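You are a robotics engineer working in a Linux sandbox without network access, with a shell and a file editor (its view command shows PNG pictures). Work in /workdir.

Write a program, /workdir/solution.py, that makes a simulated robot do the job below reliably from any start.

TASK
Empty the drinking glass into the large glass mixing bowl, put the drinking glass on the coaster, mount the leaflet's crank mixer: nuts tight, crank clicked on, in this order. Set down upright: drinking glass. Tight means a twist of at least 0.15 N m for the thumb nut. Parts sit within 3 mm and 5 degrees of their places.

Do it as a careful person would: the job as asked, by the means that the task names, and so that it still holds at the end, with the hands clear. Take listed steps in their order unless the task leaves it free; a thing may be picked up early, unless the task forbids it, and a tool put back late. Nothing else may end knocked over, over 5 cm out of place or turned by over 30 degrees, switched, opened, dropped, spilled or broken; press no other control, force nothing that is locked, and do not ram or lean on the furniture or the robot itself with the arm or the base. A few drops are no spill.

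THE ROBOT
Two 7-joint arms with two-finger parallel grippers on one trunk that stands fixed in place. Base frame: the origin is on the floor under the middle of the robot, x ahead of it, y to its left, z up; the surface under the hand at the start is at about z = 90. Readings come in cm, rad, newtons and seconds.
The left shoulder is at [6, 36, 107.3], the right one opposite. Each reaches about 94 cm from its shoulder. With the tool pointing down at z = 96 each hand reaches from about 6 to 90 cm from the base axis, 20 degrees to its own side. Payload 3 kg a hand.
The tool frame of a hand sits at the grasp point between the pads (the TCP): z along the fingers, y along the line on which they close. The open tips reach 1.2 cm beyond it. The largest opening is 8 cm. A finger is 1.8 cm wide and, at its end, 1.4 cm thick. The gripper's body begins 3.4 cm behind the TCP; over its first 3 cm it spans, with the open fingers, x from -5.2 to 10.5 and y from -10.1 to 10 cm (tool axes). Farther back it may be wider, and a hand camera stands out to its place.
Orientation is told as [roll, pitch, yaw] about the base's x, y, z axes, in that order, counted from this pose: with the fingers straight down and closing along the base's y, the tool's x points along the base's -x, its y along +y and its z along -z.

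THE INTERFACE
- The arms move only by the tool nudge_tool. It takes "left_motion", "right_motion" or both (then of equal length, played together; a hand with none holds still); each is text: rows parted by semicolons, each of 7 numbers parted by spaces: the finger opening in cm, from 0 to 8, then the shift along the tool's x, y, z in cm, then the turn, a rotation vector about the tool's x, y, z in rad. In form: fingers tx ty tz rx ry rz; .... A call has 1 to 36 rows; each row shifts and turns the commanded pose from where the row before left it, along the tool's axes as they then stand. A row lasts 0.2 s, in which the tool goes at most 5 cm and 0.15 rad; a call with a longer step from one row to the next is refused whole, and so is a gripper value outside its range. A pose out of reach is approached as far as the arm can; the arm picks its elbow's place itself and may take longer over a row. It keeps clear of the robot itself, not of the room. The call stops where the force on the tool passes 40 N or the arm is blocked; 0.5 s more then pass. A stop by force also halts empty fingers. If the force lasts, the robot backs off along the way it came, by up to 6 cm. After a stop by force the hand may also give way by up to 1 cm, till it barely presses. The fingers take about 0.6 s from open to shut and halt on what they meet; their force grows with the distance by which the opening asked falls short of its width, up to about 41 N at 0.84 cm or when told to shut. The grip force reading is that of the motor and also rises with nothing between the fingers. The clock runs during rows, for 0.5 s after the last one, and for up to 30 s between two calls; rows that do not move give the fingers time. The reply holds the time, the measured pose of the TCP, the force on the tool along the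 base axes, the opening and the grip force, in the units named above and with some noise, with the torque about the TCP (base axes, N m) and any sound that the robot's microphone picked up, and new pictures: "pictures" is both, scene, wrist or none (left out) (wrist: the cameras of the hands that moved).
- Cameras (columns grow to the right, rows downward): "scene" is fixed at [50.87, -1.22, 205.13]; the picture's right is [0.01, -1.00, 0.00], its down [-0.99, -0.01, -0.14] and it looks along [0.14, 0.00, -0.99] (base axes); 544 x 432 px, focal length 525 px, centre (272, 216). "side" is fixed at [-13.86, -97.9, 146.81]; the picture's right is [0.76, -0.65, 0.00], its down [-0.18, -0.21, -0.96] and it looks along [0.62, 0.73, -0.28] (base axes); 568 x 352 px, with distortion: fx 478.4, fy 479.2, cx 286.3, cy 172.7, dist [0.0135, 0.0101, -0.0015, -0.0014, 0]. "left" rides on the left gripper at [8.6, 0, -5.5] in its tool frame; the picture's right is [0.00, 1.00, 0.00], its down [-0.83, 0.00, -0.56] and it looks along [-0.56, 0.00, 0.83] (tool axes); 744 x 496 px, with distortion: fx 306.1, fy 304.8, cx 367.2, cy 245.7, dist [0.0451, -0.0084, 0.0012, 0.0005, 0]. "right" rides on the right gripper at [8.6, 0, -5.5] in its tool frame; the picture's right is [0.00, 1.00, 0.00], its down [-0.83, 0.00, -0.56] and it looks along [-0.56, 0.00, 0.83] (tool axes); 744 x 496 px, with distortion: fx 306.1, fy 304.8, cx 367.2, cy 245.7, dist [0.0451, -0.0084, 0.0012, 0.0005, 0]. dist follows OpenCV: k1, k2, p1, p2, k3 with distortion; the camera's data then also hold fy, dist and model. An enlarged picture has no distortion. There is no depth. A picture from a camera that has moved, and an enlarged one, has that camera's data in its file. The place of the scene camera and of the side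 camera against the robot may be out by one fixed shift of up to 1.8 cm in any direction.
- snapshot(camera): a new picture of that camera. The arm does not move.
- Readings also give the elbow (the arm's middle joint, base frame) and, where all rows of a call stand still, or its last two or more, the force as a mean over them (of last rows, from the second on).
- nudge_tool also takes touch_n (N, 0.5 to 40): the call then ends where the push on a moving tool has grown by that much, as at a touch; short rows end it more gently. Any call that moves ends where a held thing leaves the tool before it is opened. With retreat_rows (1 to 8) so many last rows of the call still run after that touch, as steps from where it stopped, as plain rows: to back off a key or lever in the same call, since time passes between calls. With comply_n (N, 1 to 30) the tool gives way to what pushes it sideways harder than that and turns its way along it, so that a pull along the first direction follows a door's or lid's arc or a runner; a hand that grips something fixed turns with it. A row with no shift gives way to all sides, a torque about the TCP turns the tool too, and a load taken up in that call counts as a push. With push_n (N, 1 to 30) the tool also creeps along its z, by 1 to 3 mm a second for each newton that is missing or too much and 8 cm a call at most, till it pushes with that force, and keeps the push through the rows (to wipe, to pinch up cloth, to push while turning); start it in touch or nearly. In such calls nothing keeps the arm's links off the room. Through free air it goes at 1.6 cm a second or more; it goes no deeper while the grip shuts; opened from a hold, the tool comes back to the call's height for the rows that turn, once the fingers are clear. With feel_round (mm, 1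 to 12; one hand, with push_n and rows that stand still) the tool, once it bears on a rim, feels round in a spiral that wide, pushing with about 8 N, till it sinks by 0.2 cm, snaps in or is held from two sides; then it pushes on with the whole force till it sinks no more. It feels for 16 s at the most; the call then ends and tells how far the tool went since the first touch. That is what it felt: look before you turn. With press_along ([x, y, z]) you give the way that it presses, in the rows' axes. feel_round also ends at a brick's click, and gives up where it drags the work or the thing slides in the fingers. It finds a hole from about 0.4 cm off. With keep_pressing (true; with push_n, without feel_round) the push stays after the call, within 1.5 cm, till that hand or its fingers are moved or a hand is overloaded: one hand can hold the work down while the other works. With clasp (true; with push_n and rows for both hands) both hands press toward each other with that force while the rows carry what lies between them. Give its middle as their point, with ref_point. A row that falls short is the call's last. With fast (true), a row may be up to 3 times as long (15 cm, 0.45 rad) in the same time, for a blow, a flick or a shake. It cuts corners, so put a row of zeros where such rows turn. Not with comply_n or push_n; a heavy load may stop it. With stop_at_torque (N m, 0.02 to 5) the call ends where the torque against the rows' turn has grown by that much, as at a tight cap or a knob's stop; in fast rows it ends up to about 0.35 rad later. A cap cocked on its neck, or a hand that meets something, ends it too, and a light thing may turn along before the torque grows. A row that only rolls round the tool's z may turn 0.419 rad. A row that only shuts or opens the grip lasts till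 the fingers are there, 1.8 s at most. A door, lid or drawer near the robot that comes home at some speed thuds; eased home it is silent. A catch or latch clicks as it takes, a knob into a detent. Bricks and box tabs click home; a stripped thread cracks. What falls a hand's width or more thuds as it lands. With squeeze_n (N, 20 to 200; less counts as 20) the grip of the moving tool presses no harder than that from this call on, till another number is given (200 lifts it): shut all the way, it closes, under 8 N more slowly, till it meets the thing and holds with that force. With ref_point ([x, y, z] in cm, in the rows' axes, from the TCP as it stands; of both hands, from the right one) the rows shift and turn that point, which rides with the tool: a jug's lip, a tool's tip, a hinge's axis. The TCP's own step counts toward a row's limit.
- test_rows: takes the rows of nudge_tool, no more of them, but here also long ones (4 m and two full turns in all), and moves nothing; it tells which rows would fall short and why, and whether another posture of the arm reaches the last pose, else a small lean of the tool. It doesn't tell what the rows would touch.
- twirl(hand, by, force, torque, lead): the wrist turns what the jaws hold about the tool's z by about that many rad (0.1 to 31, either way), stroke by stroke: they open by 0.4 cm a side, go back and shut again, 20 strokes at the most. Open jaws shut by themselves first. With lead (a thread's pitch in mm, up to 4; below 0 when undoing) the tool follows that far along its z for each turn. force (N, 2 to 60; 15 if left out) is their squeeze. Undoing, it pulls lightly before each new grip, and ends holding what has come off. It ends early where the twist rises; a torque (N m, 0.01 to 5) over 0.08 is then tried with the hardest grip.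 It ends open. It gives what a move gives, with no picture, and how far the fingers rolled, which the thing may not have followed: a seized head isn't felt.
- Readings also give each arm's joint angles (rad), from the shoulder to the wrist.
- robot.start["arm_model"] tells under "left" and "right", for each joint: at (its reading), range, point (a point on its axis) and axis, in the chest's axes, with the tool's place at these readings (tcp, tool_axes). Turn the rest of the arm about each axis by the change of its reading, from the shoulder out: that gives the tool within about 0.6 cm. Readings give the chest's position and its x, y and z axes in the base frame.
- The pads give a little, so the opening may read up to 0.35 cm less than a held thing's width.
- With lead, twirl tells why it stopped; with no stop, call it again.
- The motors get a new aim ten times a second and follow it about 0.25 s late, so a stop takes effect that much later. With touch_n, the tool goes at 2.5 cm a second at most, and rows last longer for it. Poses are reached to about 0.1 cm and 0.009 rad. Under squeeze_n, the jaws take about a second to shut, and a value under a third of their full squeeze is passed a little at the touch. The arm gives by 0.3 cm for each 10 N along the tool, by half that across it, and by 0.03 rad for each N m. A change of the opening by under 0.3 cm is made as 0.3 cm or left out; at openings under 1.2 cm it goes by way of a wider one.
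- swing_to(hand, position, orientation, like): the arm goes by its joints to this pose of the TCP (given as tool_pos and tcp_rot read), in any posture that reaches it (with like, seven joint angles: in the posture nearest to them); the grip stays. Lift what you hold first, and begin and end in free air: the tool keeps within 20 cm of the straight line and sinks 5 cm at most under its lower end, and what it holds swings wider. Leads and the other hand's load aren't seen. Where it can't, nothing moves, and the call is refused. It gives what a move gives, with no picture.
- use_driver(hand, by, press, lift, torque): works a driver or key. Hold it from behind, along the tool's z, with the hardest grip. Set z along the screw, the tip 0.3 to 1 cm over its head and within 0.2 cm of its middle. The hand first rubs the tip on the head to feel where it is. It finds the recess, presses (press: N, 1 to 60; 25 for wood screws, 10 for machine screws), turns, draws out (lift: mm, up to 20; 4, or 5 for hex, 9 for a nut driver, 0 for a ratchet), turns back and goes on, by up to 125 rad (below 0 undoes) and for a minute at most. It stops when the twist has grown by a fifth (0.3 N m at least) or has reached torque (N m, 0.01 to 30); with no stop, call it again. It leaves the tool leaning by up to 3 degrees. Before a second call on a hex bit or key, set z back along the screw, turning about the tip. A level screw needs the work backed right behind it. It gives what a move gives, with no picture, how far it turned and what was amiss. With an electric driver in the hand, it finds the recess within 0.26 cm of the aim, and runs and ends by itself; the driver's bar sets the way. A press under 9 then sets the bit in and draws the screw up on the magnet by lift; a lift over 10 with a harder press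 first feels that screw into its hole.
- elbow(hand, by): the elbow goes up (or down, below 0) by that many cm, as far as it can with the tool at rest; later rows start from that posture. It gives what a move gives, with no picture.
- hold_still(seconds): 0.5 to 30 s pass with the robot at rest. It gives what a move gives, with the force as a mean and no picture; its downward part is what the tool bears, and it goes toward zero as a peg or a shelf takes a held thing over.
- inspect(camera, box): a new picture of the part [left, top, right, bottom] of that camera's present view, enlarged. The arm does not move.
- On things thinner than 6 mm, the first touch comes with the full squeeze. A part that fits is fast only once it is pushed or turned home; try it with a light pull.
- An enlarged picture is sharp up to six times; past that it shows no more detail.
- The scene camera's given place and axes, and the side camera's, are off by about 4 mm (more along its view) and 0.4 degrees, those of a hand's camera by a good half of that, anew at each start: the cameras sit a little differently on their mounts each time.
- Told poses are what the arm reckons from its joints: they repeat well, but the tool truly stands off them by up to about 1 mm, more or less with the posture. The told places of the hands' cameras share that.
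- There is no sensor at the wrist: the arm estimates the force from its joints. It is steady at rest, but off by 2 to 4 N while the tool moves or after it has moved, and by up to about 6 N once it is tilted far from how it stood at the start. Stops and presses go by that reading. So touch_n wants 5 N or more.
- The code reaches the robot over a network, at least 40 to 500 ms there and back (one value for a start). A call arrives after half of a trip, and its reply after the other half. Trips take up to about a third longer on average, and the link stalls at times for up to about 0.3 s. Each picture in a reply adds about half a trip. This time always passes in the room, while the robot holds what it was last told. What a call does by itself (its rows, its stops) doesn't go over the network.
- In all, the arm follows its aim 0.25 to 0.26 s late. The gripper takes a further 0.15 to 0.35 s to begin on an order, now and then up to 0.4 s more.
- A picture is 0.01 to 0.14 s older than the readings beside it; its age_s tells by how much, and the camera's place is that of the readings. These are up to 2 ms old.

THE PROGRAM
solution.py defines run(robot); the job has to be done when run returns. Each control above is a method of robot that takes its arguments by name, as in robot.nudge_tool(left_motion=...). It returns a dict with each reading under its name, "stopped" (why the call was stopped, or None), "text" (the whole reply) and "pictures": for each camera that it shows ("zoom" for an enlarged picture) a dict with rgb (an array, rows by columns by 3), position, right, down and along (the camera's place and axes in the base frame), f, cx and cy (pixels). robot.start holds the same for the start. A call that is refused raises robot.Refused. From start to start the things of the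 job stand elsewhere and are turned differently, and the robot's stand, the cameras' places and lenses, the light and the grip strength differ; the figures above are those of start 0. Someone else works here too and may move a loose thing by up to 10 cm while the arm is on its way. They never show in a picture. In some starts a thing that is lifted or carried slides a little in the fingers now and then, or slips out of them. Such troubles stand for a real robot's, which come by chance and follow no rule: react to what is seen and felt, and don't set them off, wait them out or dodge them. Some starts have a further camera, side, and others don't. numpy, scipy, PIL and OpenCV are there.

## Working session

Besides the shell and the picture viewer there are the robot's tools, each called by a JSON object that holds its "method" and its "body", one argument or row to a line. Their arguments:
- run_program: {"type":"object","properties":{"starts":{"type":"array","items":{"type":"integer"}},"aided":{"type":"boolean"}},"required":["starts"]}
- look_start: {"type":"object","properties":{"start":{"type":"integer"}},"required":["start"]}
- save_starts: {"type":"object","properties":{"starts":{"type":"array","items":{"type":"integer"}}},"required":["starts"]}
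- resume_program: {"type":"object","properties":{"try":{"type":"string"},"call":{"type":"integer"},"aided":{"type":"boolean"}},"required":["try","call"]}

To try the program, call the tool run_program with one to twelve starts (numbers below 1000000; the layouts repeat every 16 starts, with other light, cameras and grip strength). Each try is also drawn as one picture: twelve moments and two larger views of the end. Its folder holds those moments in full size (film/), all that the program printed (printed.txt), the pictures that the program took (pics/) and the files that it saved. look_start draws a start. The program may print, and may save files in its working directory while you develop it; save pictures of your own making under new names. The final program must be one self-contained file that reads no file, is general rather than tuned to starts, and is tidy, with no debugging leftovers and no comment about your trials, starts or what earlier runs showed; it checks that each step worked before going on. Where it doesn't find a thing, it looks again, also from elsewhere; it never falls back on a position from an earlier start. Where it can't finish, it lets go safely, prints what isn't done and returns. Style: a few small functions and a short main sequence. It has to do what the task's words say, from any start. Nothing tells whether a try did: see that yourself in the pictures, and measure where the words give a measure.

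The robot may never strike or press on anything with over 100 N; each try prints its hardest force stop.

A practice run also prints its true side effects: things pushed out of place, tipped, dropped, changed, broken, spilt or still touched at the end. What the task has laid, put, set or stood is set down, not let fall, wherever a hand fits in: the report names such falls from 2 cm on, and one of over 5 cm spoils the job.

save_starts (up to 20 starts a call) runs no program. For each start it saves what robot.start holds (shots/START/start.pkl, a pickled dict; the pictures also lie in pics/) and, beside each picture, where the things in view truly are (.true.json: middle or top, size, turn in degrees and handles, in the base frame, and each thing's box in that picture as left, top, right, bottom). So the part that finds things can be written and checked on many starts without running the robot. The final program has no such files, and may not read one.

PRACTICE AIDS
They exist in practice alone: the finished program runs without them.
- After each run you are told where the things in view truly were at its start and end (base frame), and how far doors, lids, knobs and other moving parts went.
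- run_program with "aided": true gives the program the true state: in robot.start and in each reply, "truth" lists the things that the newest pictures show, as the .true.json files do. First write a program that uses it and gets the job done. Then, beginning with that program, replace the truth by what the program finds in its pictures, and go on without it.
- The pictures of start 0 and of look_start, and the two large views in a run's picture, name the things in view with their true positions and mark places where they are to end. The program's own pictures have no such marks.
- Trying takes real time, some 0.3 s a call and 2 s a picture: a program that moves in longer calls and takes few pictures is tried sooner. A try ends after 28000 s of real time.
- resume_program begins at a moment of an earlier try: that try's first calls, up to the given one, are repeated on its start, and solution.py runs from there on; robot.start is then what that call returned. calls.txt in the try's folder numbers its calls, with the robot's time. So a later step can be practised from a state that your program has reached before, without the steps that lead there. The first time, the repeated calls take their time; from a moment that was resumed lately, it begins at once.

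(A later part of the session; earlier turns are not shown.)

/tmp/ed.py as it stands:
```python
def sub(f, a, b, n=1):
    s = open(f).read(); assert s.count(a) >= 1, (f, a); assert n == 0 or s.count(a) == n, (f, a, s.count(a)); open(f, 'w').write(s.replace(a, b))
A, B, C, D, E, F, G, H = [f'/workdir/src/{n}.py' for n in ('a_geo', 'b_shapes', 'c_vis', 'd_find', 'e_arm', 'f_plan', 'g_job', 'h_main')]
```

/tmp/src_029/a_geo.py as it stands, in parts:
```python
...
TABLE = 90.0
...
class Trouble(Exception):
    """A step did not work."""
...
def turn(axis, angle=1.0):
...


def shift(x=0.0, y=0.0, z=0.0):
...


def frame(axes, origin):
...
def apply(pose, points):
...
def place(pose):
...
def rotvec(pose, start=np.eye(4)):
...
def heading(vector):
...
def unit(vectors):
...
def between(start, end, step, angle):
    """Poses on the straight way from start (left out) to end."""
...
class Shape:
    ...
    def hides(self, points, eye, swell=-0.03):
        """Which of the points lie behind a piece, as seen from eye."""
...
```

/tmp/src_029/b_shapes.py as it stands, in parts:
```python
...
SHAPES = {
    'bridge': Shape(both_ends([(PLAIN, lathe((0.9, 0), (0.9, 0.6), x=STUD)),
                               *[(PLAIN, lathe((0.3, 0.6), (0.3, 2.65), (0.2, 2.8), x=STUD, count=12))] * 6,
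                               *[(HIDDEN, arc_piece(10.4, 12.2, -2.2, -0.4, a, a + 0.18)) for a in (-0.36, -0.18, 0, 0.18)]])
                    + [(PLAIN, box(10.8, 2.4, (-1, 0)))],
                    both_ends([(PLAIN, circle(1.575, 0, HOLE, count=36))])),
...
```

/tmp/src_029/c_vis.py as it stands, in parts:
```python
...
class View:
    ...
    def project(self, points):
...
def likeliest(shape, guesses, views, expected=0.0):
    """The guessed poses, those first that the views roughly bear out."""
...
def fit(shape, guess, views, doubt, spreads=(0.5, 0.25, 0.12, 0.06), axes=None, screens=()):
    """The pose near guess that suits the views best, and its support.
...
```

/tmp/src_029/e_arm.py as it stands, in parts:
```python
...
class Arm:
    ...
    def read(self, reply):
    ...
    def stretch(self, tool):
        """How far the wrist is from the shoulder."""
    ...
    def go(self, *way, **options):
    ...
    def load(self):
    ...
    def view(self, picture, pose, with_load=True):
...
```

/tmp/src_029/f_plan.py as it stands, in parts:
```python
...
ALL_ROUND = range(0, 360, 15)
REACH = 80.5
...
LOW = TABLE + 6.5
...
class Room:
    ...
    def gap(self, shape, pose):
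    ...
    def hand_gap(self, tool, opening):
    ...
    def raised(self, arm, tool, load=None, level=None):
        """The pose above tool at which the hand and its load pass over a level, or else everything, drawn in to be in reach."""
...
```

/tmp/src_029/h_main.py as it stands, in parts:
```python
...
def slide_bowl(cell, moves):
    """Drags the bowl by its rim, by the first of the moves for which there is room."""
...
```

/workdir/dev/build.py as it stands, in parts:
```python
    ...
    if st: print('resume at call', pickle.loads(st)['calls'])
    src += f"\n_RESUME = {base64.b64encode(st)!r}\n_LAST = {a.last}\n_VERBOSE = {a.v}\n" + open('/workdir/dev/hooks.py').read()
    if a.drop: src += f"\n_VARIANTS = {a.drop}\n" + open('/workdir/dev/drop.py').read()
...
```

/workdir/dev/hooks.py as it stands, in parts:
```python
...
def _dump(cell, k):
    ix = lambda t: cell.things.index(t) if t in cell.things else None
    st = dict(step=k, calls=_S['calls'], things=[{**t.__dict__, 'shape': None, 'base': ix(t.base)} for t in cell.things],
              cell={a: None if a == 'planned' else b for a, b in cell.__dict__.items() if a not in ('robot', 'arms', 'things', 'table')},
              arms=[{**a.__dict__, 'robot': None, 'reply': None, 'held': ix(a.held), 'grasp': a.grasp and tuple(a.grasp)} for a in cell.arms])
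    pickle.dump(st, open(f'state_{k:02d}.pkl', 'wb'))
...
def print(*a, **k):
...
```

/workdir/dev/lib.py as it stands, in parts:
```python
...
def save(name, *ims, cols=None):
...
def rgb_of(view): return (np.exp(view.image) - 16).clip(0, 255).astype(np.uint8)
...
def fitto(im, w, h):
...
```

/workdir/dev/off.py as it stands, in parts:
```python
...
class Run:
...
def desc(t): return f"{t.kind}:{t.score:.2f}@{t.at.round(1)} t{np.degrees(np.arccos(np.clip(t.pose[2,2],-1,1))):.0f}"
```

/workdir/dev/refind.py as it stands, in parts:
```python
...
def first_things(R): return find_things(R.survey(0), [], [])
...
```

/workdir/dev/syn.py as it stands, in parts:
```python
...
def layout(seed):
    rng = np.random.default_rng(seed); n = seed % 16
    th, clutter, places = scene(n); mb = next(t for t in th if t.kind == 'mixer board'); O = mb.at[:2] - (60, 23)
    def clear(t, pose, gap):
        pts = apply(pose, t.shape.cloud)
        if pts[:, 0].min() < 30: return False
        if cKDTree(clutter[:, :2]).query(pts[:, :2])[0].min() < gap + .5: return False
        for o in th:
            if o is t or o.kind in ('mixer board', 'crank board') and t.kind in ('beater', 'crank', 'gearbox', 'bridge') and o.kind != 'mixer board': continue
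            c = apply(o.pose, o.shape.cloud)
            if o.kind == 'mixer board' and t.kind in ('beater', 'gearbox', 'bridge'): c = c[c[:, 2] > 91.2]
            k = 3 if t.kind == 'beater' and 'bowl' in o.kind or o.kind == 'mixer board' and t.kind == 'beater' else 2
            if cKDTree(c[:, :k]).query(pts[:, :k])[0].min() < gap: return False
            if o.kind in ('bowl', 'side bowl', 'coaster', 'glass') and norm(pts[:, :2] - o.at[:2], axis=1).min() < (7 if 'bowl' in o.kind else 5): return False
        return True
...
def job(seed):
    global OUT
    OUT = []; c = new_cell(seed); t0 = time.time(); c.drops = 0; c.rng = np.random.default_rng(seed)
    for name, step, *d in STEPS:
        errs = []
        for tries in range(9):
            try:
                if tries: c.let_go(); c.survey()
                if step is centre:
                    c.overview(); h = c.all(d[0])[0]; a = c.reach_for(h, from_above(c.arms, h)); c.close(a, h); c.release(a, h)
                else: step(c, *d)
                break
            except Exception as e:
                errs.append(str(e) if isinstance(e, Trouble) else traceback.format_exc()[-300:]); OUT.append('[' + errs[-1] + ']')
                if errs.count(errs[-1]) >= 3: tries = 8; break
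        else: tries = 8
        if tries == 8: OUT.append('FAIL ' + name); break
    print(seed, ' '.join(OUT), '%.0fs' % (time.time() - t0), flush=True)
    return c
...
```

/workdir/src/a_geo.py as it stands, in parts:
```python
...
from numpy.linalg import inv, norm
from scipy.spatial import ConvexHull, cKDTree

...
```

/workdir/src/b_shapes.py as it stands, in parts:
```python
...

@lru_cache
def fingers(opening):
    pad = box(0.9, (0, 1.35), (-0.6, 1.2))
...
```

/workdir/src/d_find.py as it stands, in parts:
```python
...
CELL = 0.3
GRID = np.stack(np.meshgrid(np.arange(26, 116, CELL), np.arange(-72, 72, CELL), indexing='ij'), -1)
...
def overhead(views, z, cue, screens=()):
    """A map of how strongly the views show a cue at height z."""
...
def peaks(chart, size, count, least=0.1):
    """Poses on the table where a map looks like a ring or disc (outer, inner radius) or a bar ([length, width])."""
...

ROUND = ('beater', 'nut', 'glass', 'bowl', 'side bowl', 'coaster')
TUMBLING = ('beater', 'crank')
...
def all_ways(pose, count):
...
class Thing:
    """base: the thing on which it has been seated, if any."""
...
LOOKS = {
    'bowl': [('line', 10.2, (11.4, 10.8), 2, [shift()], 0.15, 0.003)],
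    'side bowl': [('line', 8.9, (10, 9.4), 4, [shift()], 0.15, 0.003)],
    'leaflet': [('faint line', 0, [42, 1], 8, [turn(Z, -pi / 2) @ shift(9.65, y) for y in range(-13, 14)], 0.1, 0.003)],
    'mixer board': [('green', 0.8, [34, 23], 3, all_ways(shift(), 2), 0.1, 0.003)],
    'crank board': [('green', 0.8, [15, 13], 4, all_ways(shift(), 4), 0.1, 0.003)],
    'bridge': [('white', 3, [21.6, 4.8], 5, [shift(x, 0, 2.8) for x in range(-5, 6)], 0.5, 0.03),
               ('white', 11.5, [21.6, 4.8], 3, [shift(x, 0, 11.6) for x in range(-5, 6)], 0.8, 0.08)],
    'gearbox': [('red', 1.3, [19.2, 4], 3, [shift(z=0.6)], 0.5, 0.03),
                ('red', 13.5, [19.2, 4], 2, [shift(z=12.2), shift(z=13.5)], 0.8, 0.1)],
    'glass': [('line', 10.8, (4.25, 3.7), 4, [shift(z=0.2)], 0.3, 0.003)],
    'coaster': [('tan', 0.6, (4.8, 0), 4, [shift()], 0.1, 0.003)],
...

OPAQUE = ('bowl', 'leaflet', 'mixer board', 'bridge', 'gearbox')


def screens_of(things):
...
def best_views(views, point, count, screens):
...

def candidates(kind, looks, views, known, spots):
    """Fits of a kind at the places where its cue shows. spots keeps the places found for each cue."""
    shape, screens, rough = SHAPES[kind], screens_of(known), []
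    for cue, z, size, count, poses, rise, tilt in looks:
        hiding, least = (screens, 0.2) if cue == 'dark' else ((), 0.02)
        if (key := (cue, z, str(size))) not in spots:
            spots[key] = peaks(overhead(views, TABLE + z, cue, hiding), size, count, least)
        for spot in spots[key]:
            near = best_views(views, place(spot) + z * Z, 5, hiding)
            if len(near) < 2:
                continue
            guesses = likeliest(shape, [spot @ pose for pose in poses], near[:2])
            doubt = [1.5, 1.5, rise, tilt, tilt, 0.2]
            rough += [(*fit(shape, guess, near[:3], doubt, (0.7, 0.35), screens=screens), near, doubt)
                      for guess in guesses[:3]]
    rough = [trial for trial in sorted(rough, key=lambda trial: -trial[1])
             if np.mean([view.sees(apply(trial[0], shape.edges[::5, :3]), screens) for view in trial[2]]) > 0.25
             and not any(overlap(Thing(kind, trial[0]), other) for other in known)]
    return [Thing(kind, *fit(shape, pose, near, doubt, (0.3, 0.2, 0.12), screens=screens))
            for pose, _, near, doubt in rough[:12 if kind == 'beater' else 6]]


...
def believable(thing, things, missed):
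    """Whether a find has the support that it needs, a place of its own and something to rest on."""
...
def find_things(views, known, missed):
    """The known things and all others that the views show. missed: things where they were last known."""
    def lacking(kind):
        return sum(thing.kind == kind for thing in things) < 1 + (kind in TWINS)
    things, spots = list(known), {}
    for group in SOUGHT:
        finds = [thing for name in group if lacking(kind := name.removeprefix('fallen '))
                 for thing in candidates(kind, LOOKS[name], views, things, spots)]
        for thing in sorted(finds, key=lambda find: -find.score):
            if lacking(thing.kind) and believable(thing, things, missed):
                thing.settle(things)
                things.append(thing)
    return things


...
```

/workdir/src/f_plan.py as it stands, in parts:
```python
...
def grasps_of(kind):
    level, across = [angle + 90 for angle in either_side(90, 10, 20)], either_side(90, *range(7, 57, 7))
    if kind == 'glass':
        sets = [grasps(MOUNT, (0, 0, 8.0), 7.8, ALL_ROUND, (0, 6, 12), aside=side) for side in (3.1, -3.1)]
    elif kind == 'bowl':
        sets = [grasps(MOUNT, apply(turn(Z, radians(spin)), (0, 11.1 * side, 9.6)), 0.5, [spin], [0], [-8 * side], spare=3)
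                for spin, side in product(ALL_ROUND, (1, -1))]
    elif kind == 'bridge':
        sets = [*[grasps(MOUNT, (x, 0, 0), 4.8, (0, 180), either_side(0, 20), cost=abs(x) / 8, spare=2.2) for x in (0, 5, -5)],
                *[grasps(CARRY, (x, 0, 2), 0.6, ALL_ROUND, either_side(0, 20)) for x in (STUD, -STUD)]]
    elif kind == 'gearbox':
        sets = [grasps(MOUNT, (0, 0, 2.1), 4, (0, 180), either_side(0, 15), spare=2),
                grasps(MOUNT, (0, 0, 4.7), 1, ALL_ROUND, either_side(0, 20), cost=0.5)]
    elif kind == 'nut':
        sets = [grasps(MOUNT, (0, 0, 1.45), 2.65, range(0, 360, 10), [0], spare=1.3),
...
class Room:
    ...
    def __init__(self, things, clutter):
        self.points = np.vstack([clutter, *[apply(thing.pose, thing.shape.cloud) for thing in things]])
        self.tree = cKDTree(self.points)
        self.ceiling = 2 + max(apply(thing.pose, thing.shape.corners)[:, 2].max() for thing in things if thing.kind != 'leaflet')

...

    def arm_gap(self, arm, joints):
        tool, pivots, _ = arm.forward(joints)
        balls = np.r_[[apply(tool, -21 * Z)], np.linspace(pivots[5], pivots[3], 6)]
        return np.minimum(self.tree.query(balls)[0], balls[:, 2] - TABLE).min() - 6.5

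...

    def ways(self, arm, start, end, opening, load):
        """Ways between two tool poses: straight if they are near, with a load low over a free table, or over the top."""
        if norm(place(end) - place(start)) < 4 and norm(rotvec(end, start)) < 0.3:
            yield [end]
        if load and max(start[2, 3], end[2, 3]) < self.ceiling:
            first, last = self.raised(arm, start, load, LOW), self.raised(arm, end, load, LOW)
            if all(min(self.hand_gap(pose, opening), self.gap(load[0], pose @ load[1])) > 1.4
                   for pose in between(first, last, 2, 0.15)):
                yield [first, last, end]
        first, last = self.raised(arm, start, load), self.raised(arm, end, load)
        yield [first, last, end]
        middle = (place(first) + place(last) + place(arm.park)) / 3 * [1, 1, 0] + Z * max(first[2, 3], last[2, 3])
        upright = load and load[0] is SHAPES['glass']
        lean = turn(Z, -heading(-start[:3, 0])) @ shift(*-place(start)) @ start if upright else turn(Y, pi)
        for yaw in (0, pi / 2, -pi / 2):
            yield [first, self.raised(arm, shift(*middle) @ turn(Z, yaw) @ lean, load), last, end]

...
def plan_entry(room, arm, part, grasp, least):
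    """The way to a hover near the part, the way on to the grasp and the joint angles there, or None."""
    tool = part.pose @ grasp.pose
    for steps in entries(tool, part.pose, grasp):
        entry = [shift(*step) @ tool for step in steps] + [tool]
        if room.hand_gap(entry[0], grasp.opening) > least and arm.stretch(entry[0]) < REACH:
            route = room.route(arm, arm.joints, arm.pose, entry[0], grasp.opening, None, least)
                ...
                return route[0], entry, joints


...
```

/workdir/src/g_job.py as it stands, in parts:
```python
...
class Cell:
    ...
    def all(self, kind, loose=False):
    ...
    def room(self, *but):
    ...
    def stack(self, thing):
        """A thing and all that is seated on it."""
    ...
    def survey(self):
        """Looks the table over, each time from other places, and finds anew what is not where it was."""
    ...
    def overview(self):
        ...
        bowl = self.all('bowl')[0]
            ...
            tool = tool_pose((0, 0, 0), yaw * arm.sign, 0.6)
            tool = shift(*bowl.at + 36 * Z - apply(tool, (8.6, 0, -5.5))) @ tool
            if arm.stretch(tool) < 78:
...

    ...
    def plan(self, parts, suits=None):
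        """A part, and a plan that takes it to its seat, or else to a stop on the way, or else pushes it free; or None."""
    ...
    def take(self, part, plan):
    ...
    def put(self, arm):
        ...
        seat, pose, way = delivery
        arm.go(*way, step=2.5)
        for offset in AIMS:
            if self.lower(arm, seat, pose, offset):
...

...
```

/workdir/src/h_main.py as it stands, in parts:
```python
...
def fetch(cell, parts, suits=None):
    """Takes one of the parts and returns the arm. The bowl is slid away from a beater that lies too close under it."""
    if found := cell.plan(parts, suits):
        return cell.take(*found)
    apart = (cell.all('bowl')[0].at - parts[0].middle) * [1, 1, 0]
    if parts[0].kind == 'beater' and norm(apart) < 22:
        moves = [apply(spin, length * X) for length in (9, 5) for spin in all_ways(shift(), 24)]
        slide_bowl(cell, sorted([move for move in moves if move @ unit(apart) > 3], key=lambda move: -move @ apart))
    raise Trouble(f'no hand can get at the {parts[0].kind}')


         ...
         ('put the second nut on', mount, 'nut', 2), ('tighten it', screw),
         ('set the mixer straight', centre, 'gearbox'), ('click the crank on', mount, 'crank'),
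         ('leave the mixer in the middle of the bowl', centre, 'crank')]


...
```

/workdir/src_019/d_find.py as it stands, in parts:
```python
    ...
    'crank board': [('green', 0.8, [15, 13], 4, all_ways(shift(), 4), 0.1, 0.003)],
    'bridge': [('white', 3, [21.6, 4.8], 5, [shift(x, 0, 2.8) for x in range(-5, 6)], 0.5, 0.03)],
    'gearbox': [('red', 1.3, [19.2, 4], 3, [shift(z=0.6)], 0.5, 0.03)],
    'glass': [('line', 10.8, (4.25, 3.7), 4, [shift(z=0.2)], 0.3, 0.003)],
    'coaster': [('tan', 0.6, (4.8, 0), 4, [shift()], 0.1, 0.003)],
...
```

```bash
cd /workdir; export OMP_NUM_THREADS=1; grep "no dump" runs/029_start6*/log.txt | head -3; python - <<'E'
exec(open('/tmp/ed.py').read())
sub('/workdir/dev/hooks.py', "cell={a: None if a == 'planned' else b for a, b", "cell={a: None if a == 'planned' else [] if a in ('missed', 'glimpses') else b for a, b")
# the camera's place, the bowl in the room, plans that keep the part in sight
sub(B, "@lru_cache\ndef fingers", "CAMERA = (8.6, 0, -5.5)\n\n\n@lru_cache\ndef fingers")
sub(G, "apply(tool, (8.6, 0, -5.5))", "apply(tool, CAMERA)")
sub(F, """        self.tree = cKDTree(self.points)
""", """        self.tree, self.bowls = cKDTree(self.points), [thing for thing in things if thing.kind == 'bowl']
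""")
sub(F, """    def arm_gap(self""", '''    def shows(self, part, tool):
        """Whether the hand's camera sees enough of a part past the bowl."""
        return all(bowl.shape.hides(apply(inv(bowl.pose) @ part.pose, part.shape.cloud),
                                    apply(inv(bowl.pose) @ tool, CAMERA)).mean() < 0.55 for bowl in self.bowls if bowl is not part)

    def arm_gap(self''')
sub(F, "        if room.hand_gap(entry[0], grasp.opening) > least and arm.stretch(entry[0]) < REACH:", "        if arm.stretch(entry[0]) < REACH and room.hand_gap(entry[0], grasp.opening) > least and room.shows(part, entry[0]):")
sub(F, """[spin], [0], [-8 * side], spare=3)
                for spin, side in product(ALL_ROUND, (1, -1))]""", """[spin], [0], [-skew * side], spare=3)
                for spin, side, skew in product(ALL_ROUND, (1, -1), (8, 16))]""")
sub(F, '''        """Ways between two tool poses: straight if they are near, with a load low over a free table, or over the top."""
        if norm(place(end) - place(start)) < 4 and norm(rotvec(end, start)) < 0.3:
            yield [end]
        if load and max(start[2, 3], end[2, 3]) < self.ceiling:
            first, last = self.raised(arm, start, load, LOW), self.raised(arm, end, load, LOW)
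            if all(min(self.hand_gap(pose, opening), self.gap(load[0], pose @ load[1])) > 1.4
                   for pose in between(first, last, 2, 0.15)):
                yield [first, last, end]
        first, last = self.raised(arm, start, load), self.raised(arm, end, load)
        yield [first, last, end]
''', '''        """Ways between two tool poses: straight if they are near, or else over the top.

        Where the table is free, a load is carried low, or at least turned there, so that it cannot fall far."""
        if norm(place(end) - place(start)) < 4 and norm(rotvec(end, start)) < 0.3:
            yield [end]
        first, last = self.raised(arm, start, load), self.raised(arm, end, load)
        upright = load and load[0] is SHAPES['glass']
        if load and start[2, 3] < first[2, 3] - 2:
            turned = shift(*place(start @ load[1] - end @ load[1])) @ end
            for stop in [end] * (place(end @ load[1])[2] < LOW + 2) + [turned] * (not upright):
                low = [self.raised(arm, pose, load, LOW) for pose in (start, stop)]
                if all(min(self.hand_gap(pose, opening), self.gap(load[0], pose @ load[1])) > 1.4 for pose in between(*low, 2, 0.15)):
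                    yield [*low, end] if stop is end else [*low, self.raised(arm, low[1], load), last, end]
        yield [first, last, end]
''')
sub(F, """        upright = load and load[0] is SHAPES['glass']
        lean =""", "        lean =")
sub(G, "        arm.go(*way, step=2.5)\n        for offset", "        arm.go(*way, step=2.5 if seat.base is self.table or part.kind == 'glass' else 4)\n        for offset")
sub(H, '''    """Takes one of the parts and returns the arm. The bowl is slid away from a beater that lies too close under it."""
    if found := cell.plan(parts, suits):
        return cell.take(*found)
    apart = (cell.all('bowl')[0].at - parts[0].middle) * [1, 1, 0]
    if parts[0].kind == 'beater' and norm(apart) < 22:
        moves = [apply(spin, length * X) for length in (9, 5) for spin in all_ways(shift(), 24)]
        slide_bowl(cell, sorted([move for move in moves if move @ unit(apart) > 3], key=lambda move: -move @ apart))
    raise Trouble(f'no hand can get at the {parts[0].kind}')
''', '''    """Takes one of the parts and returns the arm. The bowl is slid away from one that lies too close under it."""
    if found := cell.plan(parts, suits):
        return cell.take(*found)
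    kind, apart = parts[0].kind, min([(cell.all('bowl')[0].at - part.middle) * [1, 1, 0] for part in parts], key=norm)
    moves = [apply(spin, length * X) for length in (9, 5) for spin in all_ways(shift(), 24)]
    moves = [move for move in moves if move @ unit(apart) > 3 and norm(cell.slid + move) < 15]
    if kind == 'glass' or not 6 < norm(apart) < 22 or not moves:
        raise Trouble(f'no hand can get at the {kind}')
    slide_bowl(cell, sorted(moves, key=lambda move: -move @ apart))
    raise Trouble(f'the bowl had to be slid away from the {kind}')
''')
sub(H, """('click the crank on', mount, 'crank'),
""", """('click the crank on', mount, 'crank'),
         ('leave the bowl in its place', slide_back),
""")
sub('/workdir/dev/syn.py', "    def clear(t, pose, gap):", "    if seed < 0: return n, th, clutter, places\n    def clear(t, pose, gap):")
sub('/workdir/dev/syn.py', "rng = np.random.default_rng(seed); n = seed % 16", "rng = np.random.default_rng(abs(seed)); n = seed % 16")
sub('/workdir/dev/syn.py', "c.rng = np.random.default_rng(seed)", "c.rng = np.random.default_rng(abs(seed))")
E
sed -n '/def overview/,/raise/p' src/g_job.py | head -5
(timeout 550 python dev/syn.py "range(-16,-8)" 2>&1 | cut -c1-250) > /tmp/s1.txt &
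timeout 550 python dev/syn.py "range(-8,0)" 2>&1 | cut -c1-250; wait; cat /tmp/s1.txt
```

```text
runs/029_start64/log.txt:[189] no dump Can't pickle <class '<run_path>.Thing'>: import of module '<run_path>' failed
runs/029_start64/log.txt:[267] no dump Can't pickle <class '<run_path>.Thing'>: import of module '<run_path>' failed
runs/029_start64/log.txt:[344] no dump Can't pickle <class '<run_path>.Thing'>: import of module '<run_path>' failed
    def overview(self):
        """Measures the bowl from straight above, where its rim shows truly, and returns that view."""
        bowl = self.all('bowl')[0]
        free = sorted([arm for arm in self.arms if not arm.held], key=lambda arm: -arm.sign * bowl.at[1])
        for arm, yaw in product(free, (0, 0.6, 1.2, 1.6)):
-8 [olution", line 1527, in fetch
  File "solution", line 1315, in plan
  File "solution", line 1057, in plan_move
  File "solution", line 1020, in plan_delivery
  File "solution", line 936, in route
  File "solution", line 924, in ways
TypeError: can't multiply sequence by non-int of type 'numpy.bool'
] [olution", line 1527, in fetch
  File "solution", line 1315, in plan
  File "solution", line 1057, in plan_move
  File "solution", line 1020, in plan_delivery
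  File "solution", line 936, in route
  File "solution", line 924, in ways
TypeError: can't multiply sequence by non-int of type 'numpy.bool'
] [olution", line 1527, in fetch
  File "solution", line 1315, in plan
  File "solution", line 1057, in plan_move
  File "solution", line 1020, in plan_delivery
  File "solution", line 936, in route
  File "solution", line 924, in ways
TypeError: can't multiply sequence by non-int of type 'numpy.bool'
] FAIL empty the glass into the bowl 0s
-7 [olution", line 1527, in fetch
  File "solution", line 1315, in plan
  File "solution", line 1057, in plan_move
  File "solution", line 1020, in plan_delivery
  File "solution", line 936, in route
  File "solution", line 924, in ways
TypeError: can't multiply sequence by non-int of type 'numpy.bool'
] [olution", line 1527, in fetch
  File "solution", line 1315, in plan
  File "solution", line 1057, in plan_move
  File "solution", line 1020, in plan_delivery
  File "solution", line 936, in route
  File "solution", line 924, in ways
TypeError: can't multiply sequence by non-int of type 'numpy.bool'
] [olution", line 1527, in fetch
  File "solution", line 1315, in plan
  File "solution", line 1057, in plan_move
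  File "solution", line 1020, in plan_delivery
  File "solution", line 936, in route
  File "solution", line 924, in ways
TypeError: can't multiply sequence by non-int of type 'numpy.bool'
] FAIL empty the glass into the bowl 0s
-6 [olution", line 1527, in fetch
  File "solution", line 1315, in plan
  File "solution", line 1057, in plan_move
  File "solution", line 1020, in plan_delivery
  File "solution", line 936, in route
  File "solution", line 924, in ways
TypeError: can't multiply sequence by non-int of type 'numpy.bool'
] [olution", line 1527, in fetch
  File "solution", line 1315, in plan
  File "solution", line 1057, in plan_move
  File "solution", line 1020, in plan_delivery
  File "solution", line 936, in route
  File "solution", line 924, in ways
TypeError: can't multiply sequence by non-int of type 'numpy.bool'
] [olution", line 1527, in fetch
  File "solution", line 1315, in plan
  File "solution", line 1057, in plan_move
  File "solution", line 1020, in plan_delivery
  File "solution", line 936, in route
  File "solution", line 924, in ways
TypeError: can't multiply sequence by non-int of type 'numpy.bool'
] FAIL empty the glass into the bowl 0s
-5 [olution", line 1527, in fetch
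  File "solution", line 1315, in plan
  File "solution", line 1057, in plan_move
  File "solution", line 1020, in plan_delivery
  File "solution", line 936, in route
  File "solution", line 924, in ways
TypeError: can't multiply sequence by non-int of type 'numpy.bool'
] [olution", line 1527, in fetch
  File "solution", line 1315, in plan
  File "solution", line 1057, in plan_move
  File "solution", line 1020, in plan_delivery
  File "solution", line 936, in route
  File "solution", line 924, in ways
TypeError: can't multiply sequence by non-int of type 'numpy.bool'
] [olution", line 1527, in fetch
  File "solution", line 1315, in plan
  File "solution", line 1057, in plan_move
  File "solution", line 1020, in plan_delivery
  File "solution", line 936, in route
  File "solution", line 924, in ways
TypeError: can't multiply sequence by non-int of type 'numpy.bool'
] FAIL empty the glass into the bowl 0s
-4 [olution", line 1527, in fetch
  File "solution", line 1315, in plan
  File "solution", line 1057, in plan_move
  File "solution", line 1020, in plan_delivery
  File "solution", line 936, in route
  File "solution", line 924, in ways
TypeError: can't multiply sequence by non-int of type 'numpy.bool'
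] [olution", line 1527, in fetch
  File "solution", line 1315, in plan
  File "solution", line 1057, in plan_move
  File "solution", line 1020, in plan_delivery
  File "solution", line 936, in route
  File "solution", line 924, in ways
TypeError: can't multiply sequence by non-int of type 'numpy.bool'
] [olution", line 1527, in fetch
  File "solution", line 1315, in plan
  File "solution", line 1057, in plan_move
  File "solution", line 1020, in plan_delivery
  File "solution", line 936, in route
  File "solution", line 924, in ways
TypeError: can't multiply sequence by non-int of type 'numpy.bool'
] FAIL empty the glass into the bowl 0s
-3 [olution", line 1527, in fetch
  File "solution", line 1315, in plan
  File "solution", line 1057, in plan_move
  File "solution", line 1020, in plan_delivery
  File "solution", line 936, in route
  File "solution", line 924, in ways
TypeError: can't multiply sequence by non-int of type 'numpy.bool'
] [olution", line 1527, in fetch
  File "solution", line 1315, in plan
  File "solution", line 1057, in plan_move
  File "solution", line 1020, in plan_delivery
  File "solution", line 936, in route
  File "solution", line 924, in ways
TypeError: can't multiply sequence by non-int of type 'numpy.bool'
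] [olution", line 1527, in fetch
  File "solution", line 1315, in plan
  File "solution", line 1057, in plan_move
  File "solution", line 1020, in plan_delivery
  File "solution", line 936, in route
  File "solution", line 924, in ways
TypeError: can't multiply sequence by non-int of type 'numpy.bool'
] FAIL empty the glass into the bowl 0s
-2 [olution", line 1527, in fetch
  File "solution", line 1315, in plan
  File "solution", line 1057, in plan_move
  File "solution", line 1020, in plan_delivery
  File "solution", line 936, in route
  File "solution", line 924, in ways
TypeError: can't multiply sequence by non-int of type 'numpy.bool'
] [olution", line 1527, in fetch
  File "solution", line 1315, in plan
  File "solution", line 1057, in plan_move
  File "solution", line 1020, in plan_delivery
  File "solution", line 936, in route
  File "solution", line 924, in ways
TypeError: can't multiply sequence by non-int of type 'numpy.bool'
] [olution", line 1527, in fetch
  File "solution", line 1315, in plan
  File "solution", line 1057, in plan_move
  File "solution", line 1020, in plan_delivery
  File "solution", line 936, in route
  File "solution", line 924, in ways
TypeError: can't multiply sequence by non-int of type 'numpy.bool'
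] FAIL empty the glass into the bowl 0s
-1 [olution", line 1527, in fetch
  File "solution", line 1315, in plan
  File "solution", line 1057, in plan_move
  File "solution", line 1020, in plan_delivery
  File "solution", line 936, in route
  File "solution", line 924, in ways
TypeError: can't multiply sequence by non-int of type 'numpy.bool'
] [olution", line 1527, in fetch
  File "solution", line 1315, in plan
  File "solution", line 1057, in plan_move
  File "solution", line 1020, in plan_delivery
  File "solution", line 936, in route
  File "solution", line 924, in ways
TypeError: can't multiply sequence by non-int of type 'numpy.bool'
] [olution", line 1527, in fetch
  File "solution", line 1315, in plan
  File "solution", line 1057, in plan_move
  File "solution", line 1020, in plan_delivery
  File "solution", line 936, in route
  File "solution", line 924, in ways
TypeError: can't multiply sequence by non-int of type 'numpy.bool'
] FAIL empty the glass into the bowl 0s
-16 [olution", line 1527, in fetch
  File "solution", line 1315, in plan
  File "solution", line 1057, in plan_move
  File "solution", line 1020, in plan_delivery
  File "solution", line 936, in route
  File "solution", line 924, in ways
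TypeError: can't multiply sequence by non-int of type 'numpy.bool'
] [olution", line 1527, in fetch
  File "solution", line 1315, in plan
  File "solution", line 1057, in plan_move
  File "solution", line 1020, in plan_delivery
  File "solution", line 936, in route
  File "solution", line 924, in ways
TypeError: can't multiply sequence by non-int of type 'numpy.bool'
] [olution", line 1527, in fetch
  File "solution", line 1315, in plan
  File "solution", line 1057, in plan_move
  File "solution", line 1020, in plan_delivery
  File "solution", line 936, in route
  File "solution", line 924, in ways
TypeError: can't multiply sequence by non-int of type 'numpy.bool'
] FAIL empty the glass into the bowl 0s
-15 [olution", line 1527, in fetch
  File "solution", line 1315, in plan
  File "solution", line 1057, in plan_move
  File "solution", line 1020, in plan_delivery
  File "solution", line 936, in route
  File "solution", line 924, in ways
TypeError: can't multiply sequence by non-int of type 'numpy.bool'
] [olution", line 1527, in fetch
  File "solution", line 1315, in plan
  File "solution", line 1057, in plan_move
  File "solution", line 1020, in plan_delivery
  File "solution", line 936, in route
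  File "solution", line 924, in ways
TypeError: can't multiply sequence by non-int of type 'numpy.bool'
] [olution", line 1527, in fetch
  File "solution", line 1315, in plan
  File "solution", line 1057, in plan_move
  File "solution", line 1020, in plan_delivery
  File "solution", line 936, in route
  File "solution", line 924, in ways
TypeError: can't multiply sequence by non-int of type 'numpy.bool'
] FAIL empty the glass into the bowl 0s
-14 [olution", line 1527, in fetch
  File "solution", line 1315, in plan
  File "solution", line 1057, in plan_move
  File "solution", line 1020, in plan_delivery
  File "solution", line 936, in route
  File "solution", line 924, in ways
TypeError: can't multiply sequence by non-int of type 'numpy.bool'
] [olution", line 1527, in fetch
  File "solution", line 1315, in plan
  File "solution", line 1057, in plan_move
  File "solution", line 1020, in plan_delivery
  File "solution", line 936, in route
  File "solution", line 924, in ways
TypeError: can't multiply sequence by non-int of type 'numpy.bool'
] [olution", line 1527, in fetch
  File "solution", line 1315, in plan
  File "solution", line 1057, in plan_move
  File "solution", line 1020, in plan_delivery
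  File "solution", line 936, in route
  File "solution", line 924, in ways
TypeError: can't multiply sequence by non-int of type 'numpy.bool'
] FAIL empty the glass into the bowl 0s
-13 [olution", line 1527, in fetch
  File "solution", line 1315, in plan
  File "solution", line 1057, in plan_move
  File "solution", line 1020, in plan_delivery
  File "solution", line 936, in route
  File "solution", line 924, in ways
TypeError: can't multiply sequence by non-int of type 'numpy.bool'
] [olution", line 1527, in fetch
  File "solution", line 1315, in plan
  File "solution", line 1057, in plan_move
  File "solution", line 1020, in plan_delivery
  File "solution", line 936, in route
  File "solution", line 924, in ways
TypeError: can't multiply sequence by non-int of type 'numpy.bool'
] [olution", line 1527, in fetch
  File "solution", line 1315, in plan
  File "solution", line 1057, in plan_move
  File "solution", line 1020, in plan_delivery
  File "solution", line 936, in route
  File "solution", line 924, in ways
TypeError: can't multiply sequence by non-int of type 'numpy.bool'
] FAIL empty the glass into the bowl 0s
-12 [olution", line 1527, in fetch
  File "solution", line 1315, in plan
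  File "solution", line 1057, in plan_move
  File "solution", line 1020, in plan_delivery
  File "solution", line 936, in route
  File "solution", line 924, in ways
TypeError: can't multiply sequence by non-int of type 'numpy.bool'
] [olution", line 1527, in fetch
  File "solution", line 1315, in plan
  File "solution", line 1057, in plan_move
  File "solution", line 1020, in plan_delivery
  File "solution", line 936, in route
  File "solution", line 924, in ways
TypeError: can't multiply sequence by non-int of type 'numpy.bool'
] [olution", line 1527, in fetch
  File "solution", line 1315, in plan
  File "solution", line 1057, in plan_move
  File "solution", line 1020, in plan_delivery
  File "solution", line 936, in route
  File "solution", line 924, in ways
TypeError: can't multiply sequence by non-int of type 'numpy.bool'
] FAIL empty the glass into the bowl 0s
-11 [olution", line 1527, in fetch
  File "solution", line 1315, in plan
  File "solution", line 1057, in plan_move
  File "solution", line 1020, in plan_delivery
  File "solution", line 936, in route
  File "solution", line 924, in ways
TypeError: can't multiply sequence by non-int of type 'numpy.bool'
] [olution", line 1527, in fetch
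  File "solution", line 1315, in plan
  File "solution", line 1057, in plan_move
  File "solution", line 1020, in plan_delivery
  File "solution", line 936, in route
  File "solution", line 924, in ways
TypeError: can't multiply sequence by non-int of type 'numpy.bool'
] [olution", line 1527, in fetch
  File "solution", line 1315, in plan
  File "solution", line 1057, in plan_move
  File "solution", line 1020, in plan_delivery
  File "solution", line 936, in route
  File "solution", line 924, in ways
TypeError: can't multiply sequence by non-int of type 'numpy.bool'
] FAIL empty the glass into the bowl 0s
-10 [olution", line 1527, in fetch
  File "solution", line 1315, in plan
  File "solution", line 1057, in plan_move
  File "solution", line 1020, in plan_delivery
  File "solution", line 936, in route
  File "solution", line 924, in ways
TypeError: can't multiply sequence by non-int of type 'numpy.bool'
] [olution", line 1527, in fetch
  File "solution", line 1315, in plan
  File "solution", line 1057, in plan_move
  File "solution", line 1020, in plan_delivery
  File "solution", line 936, in route
  File "solution", line 924, in ways
TypeError: can't multiply sequence by non-int of type 'numpy.bool'
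] [olution", line 1527, in fetch
  File "solution", line 1315, in plan
  File "solution", line 1057, in plan_move
  File "solution", line 1020, in plan_delivery
  File "solution", line 936, in route
  File "solution", line 924, in ways
TypeError: can't multiply sequence by non-int of type 'numpy.bool'
] FAIL empty the glass into the bowl 0s
-9 [olution", line 1527, in fetch
  File "solution", line 1315, in plan
  File "solution", line 1057, in plan_move
  File "solution", line 1020, in plan_delivery
  File "solution", line 936, in route
  File "solution", line 924, in ways
TypeError: can't multiply sequence by non-int of type 'numpy.bool'
] [olution", line 1527, in fetch
  File "solution", line 1315, in plan
  File "solution", line 1057, in plan_move
  File "solution", line 1020, in plan_delivery
  File "solution", line 936, in route
  File "solution", line 924, in ways
TypeError: can't multiply sequence by non-int of type 'numpy.bool'
] [olution", line 1527, in fetch
  File "solution", line 1315, in plan
  File "solution", line 1057, in plan_move
  File "solution", line 1020, in plan_delivery
  File "solution", line 936, in route
  File "solution", line 924, in ways
TypeError: can't multiply sequence by non-int of type 'numpy.bool'
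] FAIL empty the glass into the bowl 0s
```

```bash
cd /workdir; export OMP_NUM_THREADS=1; python - <<'E'
exec(open('/tmp/ed.py').read())
s = open(F).read(); a = s.index("        if load and start[2, 3] < first[2, 3] - 2:"); b = s.index("        yield [first, last, end]")
open(F, 'w').write(s[:a] + '''        if load and start[2, 3] < first[2, 3] - 2:
            turned = shift(*place(start @ load[1] - end @ load[1])) @ end
            low, low_turned, low_end = [self.raised(arm, pose, load, LOW) for pose in (start, turned, end)]
            if end[2, 3] < last[2, 3] - 6 and self.is_roomy(low, low_end, opening, load):
                yield [low, low_end, end]
            if not upright and self.is_roomy(low, low_turned, opening, load):
                yield [low, low_turned, self.raised(arm, low_turned, load), last, end]
''' + s[b:])
sub(F, "    def ways(self", '''    def is_roomy(self, start, end, opening, load):
        return all(min(self.hand_gap(pose, opening), self.gap(load[0], pose @ load[1])) > 1.4
                   for pose in between(start, end, 2, 0.15))

    def ways(self''')
sub(F, "end[2, 3] < last[2, 3] - 6 and", "place(end @ load[1])[2] < LOW and")
sub('/workdir/dev/syn.py', "traceback.format_exc()[-300:])", "' '.join(traceback.format_exc()[-130:].split()))")
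sub('/workdir/dev/syn.py', "if errs.count(errs[-1]) >= 3: tries = 8; break", "if errs.count(errs[-1]) >= 3 or not isinstance(e, Trouble): tries = 8; break")
E
(timeout 550 python dev/syn.py "range(-16,-8)" 2>&1 | cut -c1-200) > /tmp/s1.txt &
timeout 550 python dev/syn.py "range(-8,0)" 2>&1 | cut -c1-200 | head -8; wait; head -8 /tmp/s1.txt
```

```text
-8 gl br be be ge nu nu cr* cr 11s
-7 gl br be be* be ge nu nu cr 3s
-6 gl br be* be [the bowl had to be slid away from the beater] be* be ge nu nu cr* cr 13s
-5 gl br be be* be ge nu nu cr* cr* cr 3s
-4 gl br be be ge nu nu cr* cr 2s
-3 gl br be be* be ge nu nu cr 12s
-2 gl br be be ge nu nu cr* cr* cr 5s
-1 gl br be be* be ge nu nu cr 8s
-16 gl br be* be be* be ge nu nu cr* cr 17s
-15 gl br be* be be* be ge nu nu cr 10s
-14 gl br be be* be ge nu nu cr* cr 6s
-13 gl br be* be be* be ge nu nu cr* cr 5s
-12 gl br be be ge nu nu cr* cr 3s
-11 gl br be be* be ge nu nu cr* cr* cr 8s
-10 gl br be be* be ge nu nu cr* cr 3s
-9 gl br be [the bowl had to be slid away from the beater] be* be ge nu nu cr 7s
```

```bash
cd /workdir; export OMP_NUM_THREADS=1; python - <<'E'
exec(open('/tmp/ed.py').read())
sub(D, '''ROUND = ('beater',''', '''def slanted_bars(charts, size, count):
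    """Poses at which maps for each cm of height look like a bar ([length, width]), level or not."""
    def poses(x, y, z, yaw, pitch):
        along, across = np.c_[cos(yaw) * cos(pitch), sin(yaw) * cos(pitch), sin(pitch)], np.c_[-sin(yaw), cos(yaw), 0 * yaw]
        return np.stack([along, across, np.c_[x, y, z]], 1)

    def scores(bars):
        cells = ((probes @ poses(*bars.T) - [*GRID[0, 0], 0]) / [CELL, CELL, 1]).T
        return weights @ map_coordinates(charts, cells, order=1, mode='nearest')
    probes = np.array(list(product(np.linspace(-0.56, 0.56, 11) * size[0], np.multiply((-0.75, -0.3, 0.3, 0.75), size[1]), [1])))
    inside = (abs(probes[:, :2]) < np.divide(size, 2)).all(1)
    weights, chance = inside / inside.sum() - ~inside / (~inside).sum(), np.random.default_rng(0)
    bars = chance.uniform((30, -55, 1, 0, -0.9), (95, 55, 13, pi, 0.9), (150000, 5))
    bars = bars[scores(bars).argsort()[-1500:]]
    for spread in np.geomspace(1.5, 0.2, 40):
        others = bars + chance.normal(0, spread, bars.shape) * [1, 1, 1, 0.1, 0.1]
        bars = np.where((scores(others) > scores(bars))[:, None], others, bars)
    bars, found = bars[scores(bars).argsort()], []
    while len(found) < count and len(bars):
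        along, across, at = poses(*bars.T)[-1]
        found.append(frame([along, across, np.cross(along, across)], at + TABLE * Z))
        bars = bars[norm(bars[:, :3] - at, axis=1) > 5]
    return found


ROUND = ('beater',''')
sub(A, "from scipy.spatial", "from scipy.ndimage import map_coordinates\nfrom scipy.spatial")
E
cat > /tmp/h1.py <<'E'
import sys; sys.path.insert(0, '/workdir/dev')
from refind import *
for run, true in (('029_start60', (60.4, 22.6, 93.9, -27)), ('029_start61', (46.8, 17.6, 98.5, 90)), ('029_start62', (63.5, 8.9, 98.9, -70)))[int(sys.argv[1])::2]:
    R = Run(run)
    for first in (52, 86):
        V = R.survey(first); t0 = time.time()
        ch = np.dstack([overhead(V, TABLE + z, 'white') for z in range(16)]); t1 = time.time()
        B = slanted_bars(ch, [21.6, 4.8], 5)
        print(run, true, '%.0f+%.0fs' % (t1 - t0, time.time() - t1), [f"{place(b).round(0)} y{np.degrees(heading(b[:3,0])):.0f} p{np.degrees(np.arcsin(b[2,0])):.0f}" for b in B], flush=True)
E
python /tmp/h1.py 0 & python /tmp/h1.py 1; wait
```

```text
029_start60 (60.4, 22.6, 93.9, -27) 4+3s ['[60. 23. 95.] y154 p13', '[53. 26. 98.] y156 p22', '[ 80. -55. 101.] y152 p38', '[87. -0. 92.] y55 p-35', '[ 87. -55.  99.] y1 p-6']
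029_start61 (46.8, 17.6, 98.5, 90) 4+4s ['[ 92.  -7. 100.] y164 p32', '[87. -7. 96.] y170 p39', '[90. -2. 90.] y73 p-35', '[92. -7. 91.] y3 p-45', '[48. 15. 98.] y88 p-24']
029_start60 (60.4, 22.6, 93.9, -27) 3+3s ['[60. 23. 96.] y154 p10', '[55. 26. 97.] y149 p54', '[57. 24. 92.] y153 p49', '[ 54. -43.  94.] y100 p46', '[ 56. -42.  88.] y87 p42']
029_start61 (46.8, 17.6, 98.5, 90) 4+3s ['[47. 20. 96.] y91 p-39', '[ 54. -46.  96.] y105 p51', '[47. 15. 99.] y94 p-27', '[ 56. -48.  91.] y104 p-46', '[ 54. -42. 101.] y26 p-61']
029_start62 (63.5, 8.9, 98.9, -70) 3+5s ['[94.  8. 91.] y7 p-51', '[ 88.  -6. 102.] y36 p-30', '[89.  2. 91.] y55 p-25', '[ 93. -55.  98.] y23 p34', '[ 81. -56. 100.] y155 p34']
029_start62 (63.5, 8.9, 98.9, -70) 4+5s ['[63. 11. 99.] y107 p21', '[65.  6. 97.] y103 p13', '[ 61.  17. 106.] y115 p76', '[ 59. -40.  91.] y-176 p38', '[ 54. -42.  94.] y107 p55']
```

```bash
cd /workdir; export OMP_NUM_THREADS=1; python - <<'E'
exec(open('/tmp/ed.py').read())
sub(D, '''def slanted_bars(charts, size, count):
    """Poses at which maps for each cm of height look like a bar ([length, width]), level or not."""''', '''def slanted_bars(charts, size, count, near):
    """Poses near a point at which maps for each cm of height look like a bar ([length, width]), level or not."""''')
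sub(D, """    bars = chance.uniform((30, -55, 1, 0, -0.9), (95, 55, 13, pi, 0.9), (150000, 5))
    bars = bars[scores(bars).argsort()[-1500:]]
""", """    low, high = (*near[:2] - 18, 1, 0, -0.8), (*near[:2] + 18, 14, pi, 0.8)
    bars = chance.uniform(low, high, (40000, 5))
    bars = bars[scores(bars).argsort()[-1000:]]
""")
sub(D, """        others = bars + chance.normal(0, spread, bars.shape) * [1, 1, 1, 0.1, 0.1]
""", """        others = (bars + chance.normal(0, spread, bars.shape) * [1, 1, 1, 0.1, 0.1]).clip(low, high)
""")
sub(D, """    'bridge': [('white', 3, [21.6, 4.8], 5, [shift(x, 0, 2.8) for x in range(-5, 6)], 0.5, 0.03),
               ('white', 11.5, [21.6, 4.8], 3, [shift(x, 0, 11.6) for x in range(-5, 6)], 0.8, 0.08)],
    'gearbox': [('red', 1.3, [19.2, 4], 3, [shift(z=0.6)], 0.5, 0.03),
                ('red', 13.5, [19.2, 4], 2, [shift(z=12.2), shift(z=13.5)], 0.8, 0.1)],
""", """    'bridge': [('white', 3, [21.6, 4.8], 5, [shift(x, 0, 2.8) for x in range(-5, 6)], 0.5, 0.03)],
    'gearbox': [('red', 1.3, [19.2, 4], 3, [shift(z=0.6)], 0.5, 0.03)],
""")
sub(D, """

OPAQUE = (""", """# For the long parts, which may come to lie any way on other things: cue, size and the height of what it shows.
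BARS = {'bridge': ('white', [21.6, 4.8], -0.5), 'gearbox': ('red', [19.2, 4], 1.2)}
OPAQUE = (""")
s = open(D).read(); a = s.index("def candidates("); b = s.index("    rough = [trial for trial in sorted(rough")
open(D, 'w').write(s[:a] + '''def usual_trials(looks, views, screens, spots):
    """Guessed poses, their doubt and views of them for each place where a cue shows. spots keeps the places of each cue."""
    for cue, z, size, count, poses, rise, tilt in looks:
        hiding, least = (screens, 0.2) if cue == 'dark' else ((), 0.02)
        if (key := (cue, z, str(size))) not in spots:
            spots[key] = peaks(overhead(views, TABLE + z, cue, hiding), size, count, least)
        for spot in spots[key]:
            yield spot @ poses, [1.5, 1.5, rise, tilt, tilt, 0.2], best_views(views, place(spot) + z * Z, 5, hiding)


def tumbled_trials(old, views):
    """As usual_trials, for a long part in any pose near the one in which it was lost."""
    cue, size, middle = BARS[old.kind]
    for bar in slanted_bars(np.dstack([overhead(views, TABLE + z, cue) for z in range(17)]), size, 3, old.at):
        for roll in radians(range(0, 360, 30)):
            guesses = [bar @ shift(x, 0, z) @ turn(X, roll) @ shift(z=-middle) for x, z in product(range(-4, 5, 2), (-1, 0, 1))]
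            yield guesses, [2, 2, 2, 0.3, 0.3, 0.3], best_views(views, place(bar), 5, ())


def candidates(kind, trials, known):
    """The best fits of a kind that come of the trials."""
    shape, screens = SHAPES[kind], screens_of(known)
    rough = [(*fit(shape, guess, near[:3], doubt, (0.7, 0.35), screens=screens), near, doubt)
             for guesses, doubt, near in trials if len(near) > 1 for guess in likeliest(shape, guesses, near[:2])[:3]]
''' + s[b:])
sub(D, """        finds = [thing for name in group if lacking(kind := name.removeprefix('fallen '))
                 for thing in candidates(kind, LOOKS[name], views, things, spots)]
""", """        finds = [thing for name in group if lacking(kind := name.removeprefix('fallen '))
                 for thing in candidates(kind, usual_trials(LOOKS[name], views, screens_of(things), spots), things)]
        for old in [old for old in missed if old.kind in group and old.kind in BARS and lacking(old.kind)][-1:]:
            finds += candidates(old.kind, tumbled_trials(old, views), things)
""")
E
cat > /tmp/h1.py <<'E'
import sys; sys.path.insert(0, '/workdir/dev')
from refind import *
ims = []
for run, true, at, firsts in (('029_start60', (60.4, 22.6, 93.9, -27), (61.7, 23, 107), (52, 86, 119)), ('029_start61', (46.8, 17.6, 98.5, 90), (47.5, 14, 105), (52, 86, 119)), ('029_start62', (63.5, 8.9, 98.9, -70), (64, 13, 107), (52, 86, 119)), ('028_start41', 0, (65, 5, 105), (100,)))[int(sys.argv[1])::2]:
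    R = Run(run); f = f'/tmp/first_{run}.pkl'
    if not os.path.exists(f): pickle.dump([(t.kind, t.pose, t.score) for t in first_things(R)], open(f, 'wb'))
    th = [Thing(*t) for t in pickle.load(open(f, 'rb'))]
    known = [t for t in th if t.kind != 'bridge']
    for first in firsts:
        V = R.survey(first); t0 = time.time()
        C = sorted(candidates('bridge', tumbled_trials(Thing('bridge', shift(*at)), V), known), key=lambda t: -t.score)
        print(run, true, '%.0fs' % (time.time() - t0), [desc(t) + ' y%.0f' % np.degrees(heading(t.pose[:3, 0])) + ' ok' * int(believable(t, known, [])) for t in C[:3]], flush=True)
E
python /tmp/h1.py 0 & python /tmp/h1.py 1; wait
```

```text
029_start60 (60.4, 22.6, 93.9, -27) 38s ['bridge:0.67@[61.4 22.2 93.3] t169 y153 ok', 'bridge:0.67@[63.3 21.3 92.8] t169 y153 ok', 'bridge:0.64@[59.6 23.1 93.6] t169 y153 ok']
029_start61 (46.8, 17.6, 98.5, 90) 39s ['bridge:0.74@[47.  16.4 97.4] t153 y90 ok', 'bridge:0.74@[47.  16.9 97.2] t153 y90 ok', 'bridge:0.74@[47.  16.9 97.2] t153 y90 ok']
029_start61 (46.8, 17.6, 98.5, 90) 35s ['bridge:0.76@[46.9 18.  96.8] t153 y89 ok', 'bridge:0.75@[46.9 17.  97.3] t153 y89 ok', 'bridge:0.75@[46.9 17.  97.3] t153 y89 ok']
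029_start60 (60.4, 22.6, 93.9, -27) 41s ['bridge:0.71@[60.2 22.7 94.3] t160 y153 ok', 'bridge:0.70@[62.8 21.4 93.7] t160 y153 ok', 'bridge:0.62@[60.5 22.6 93.8] t167 y153 ok']
029_start60 (60.4, 22.6, 93.9, -27) 31s ['bridge:0.70@[60.2 22.7 94.2] t162 y153 ok', 'bridge:0.68@[59.7 22.9 94.3] t161 y153 ok', 'bridge:0.64@[57.9 23.8 94.7] t161 y153 ok']
029_start61 (46.8, 17.6, 98.5, 90) 34s ['bridge:0.88@[46.9 17.1 97.6] t154 y89 ok', 'bridge:0.87@[46.9 17.3 97.5] t154 y89 ok', 'bridge:0.87@[46.8 17.1 97.7] t154 y89 ok']
028_start41 0 23s ['bridge:0.32@[81.7 -7.8 98.6] t97 y168', 'bridge:0.31@[83.5 -9.3 96.2] t120 y165', 'bridge:0.29@[81.6 -8.  98. ] t76 y163']
029_start62 (63.5, 8.9, 98.9, -70) 34s ['bridge:0.73@[63.7  8.7 97.3] t156 y110 ok', 'bridge:0.71@[63.2 10.1 97.9] t156 y110 ok', 'bridge:0.70@[63.4  9.6 97.3] t156 y110 ok']
029_start62 (63.5, 8.9, 98.9, -70) 35s ['bridge:0.67@[64.   7.7 96.6] t156 y110 ok', 'bridge:0.67@[63.5  9.2 97.1] t154 y110 ok', 'bridge:0.67@[63.5  9.2 97.1] t154 y110 ok']
029_start62 (63.5, 8.9, 98.9, -70) 36s ['bridge:0.71@[63.5  9.2 97.3] t156 y110 ok', 'bridge:0.71@[63.6  8.9 97.1] t156 y110 ok', 'bridge:0.71@[63.4  9.5 97.4] t156 y110 ok']
numpy/_core/fromnumeric.py:3860: RuntimeWarning: Mean of empty slice.
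  return _methods._mean(a, axis=axis, dtype=dtype,
numpy/_core/_methods.py:136: RuntimeWarning: invalid value encountered in divide
  ret = um.true_divide(
```

```bash
cd /workdir; export OMP_NUM_THREADS=1; cat > /tmp/h2.py <<'E'
import sys; sys.path.insert(0, '/workdir/dev')
from refind import *
ims = []
for run, P, calls in (('029_start60', shift(60.2, 22.7, 94.3) @ turn(Z, radians(153)) @ turn(X, pi), (59, 90, 93, 126)), ('029_start61', shift(46.9, 17, 98.5) @ turn(Z, pi / 2) @ turn(Y, .46), (56, 90, 99, 123))):
    R = Run(run)
    for n in calls:
        n = min(R.calls, key=lambda m: abs(m - n)); v = R.view(n); u = v.project(apply(P, SHAPES['bridge'].corners)); a = np.maximum(u.min(0) - 15, 0).astype(int); b = (u.max(0) + 15).astype(int)
        ims.append(fitto(cv2.resize(rgb_of(v)[a[1]:b[1], a[0]:b[0]], None, fx=4, fy=4, interpolation=cv2.INTER_CUBIC), 480, 480))
save('m', *ims, cols=4)
E
python /tmp/h2.py
```

```text
(no output)
```

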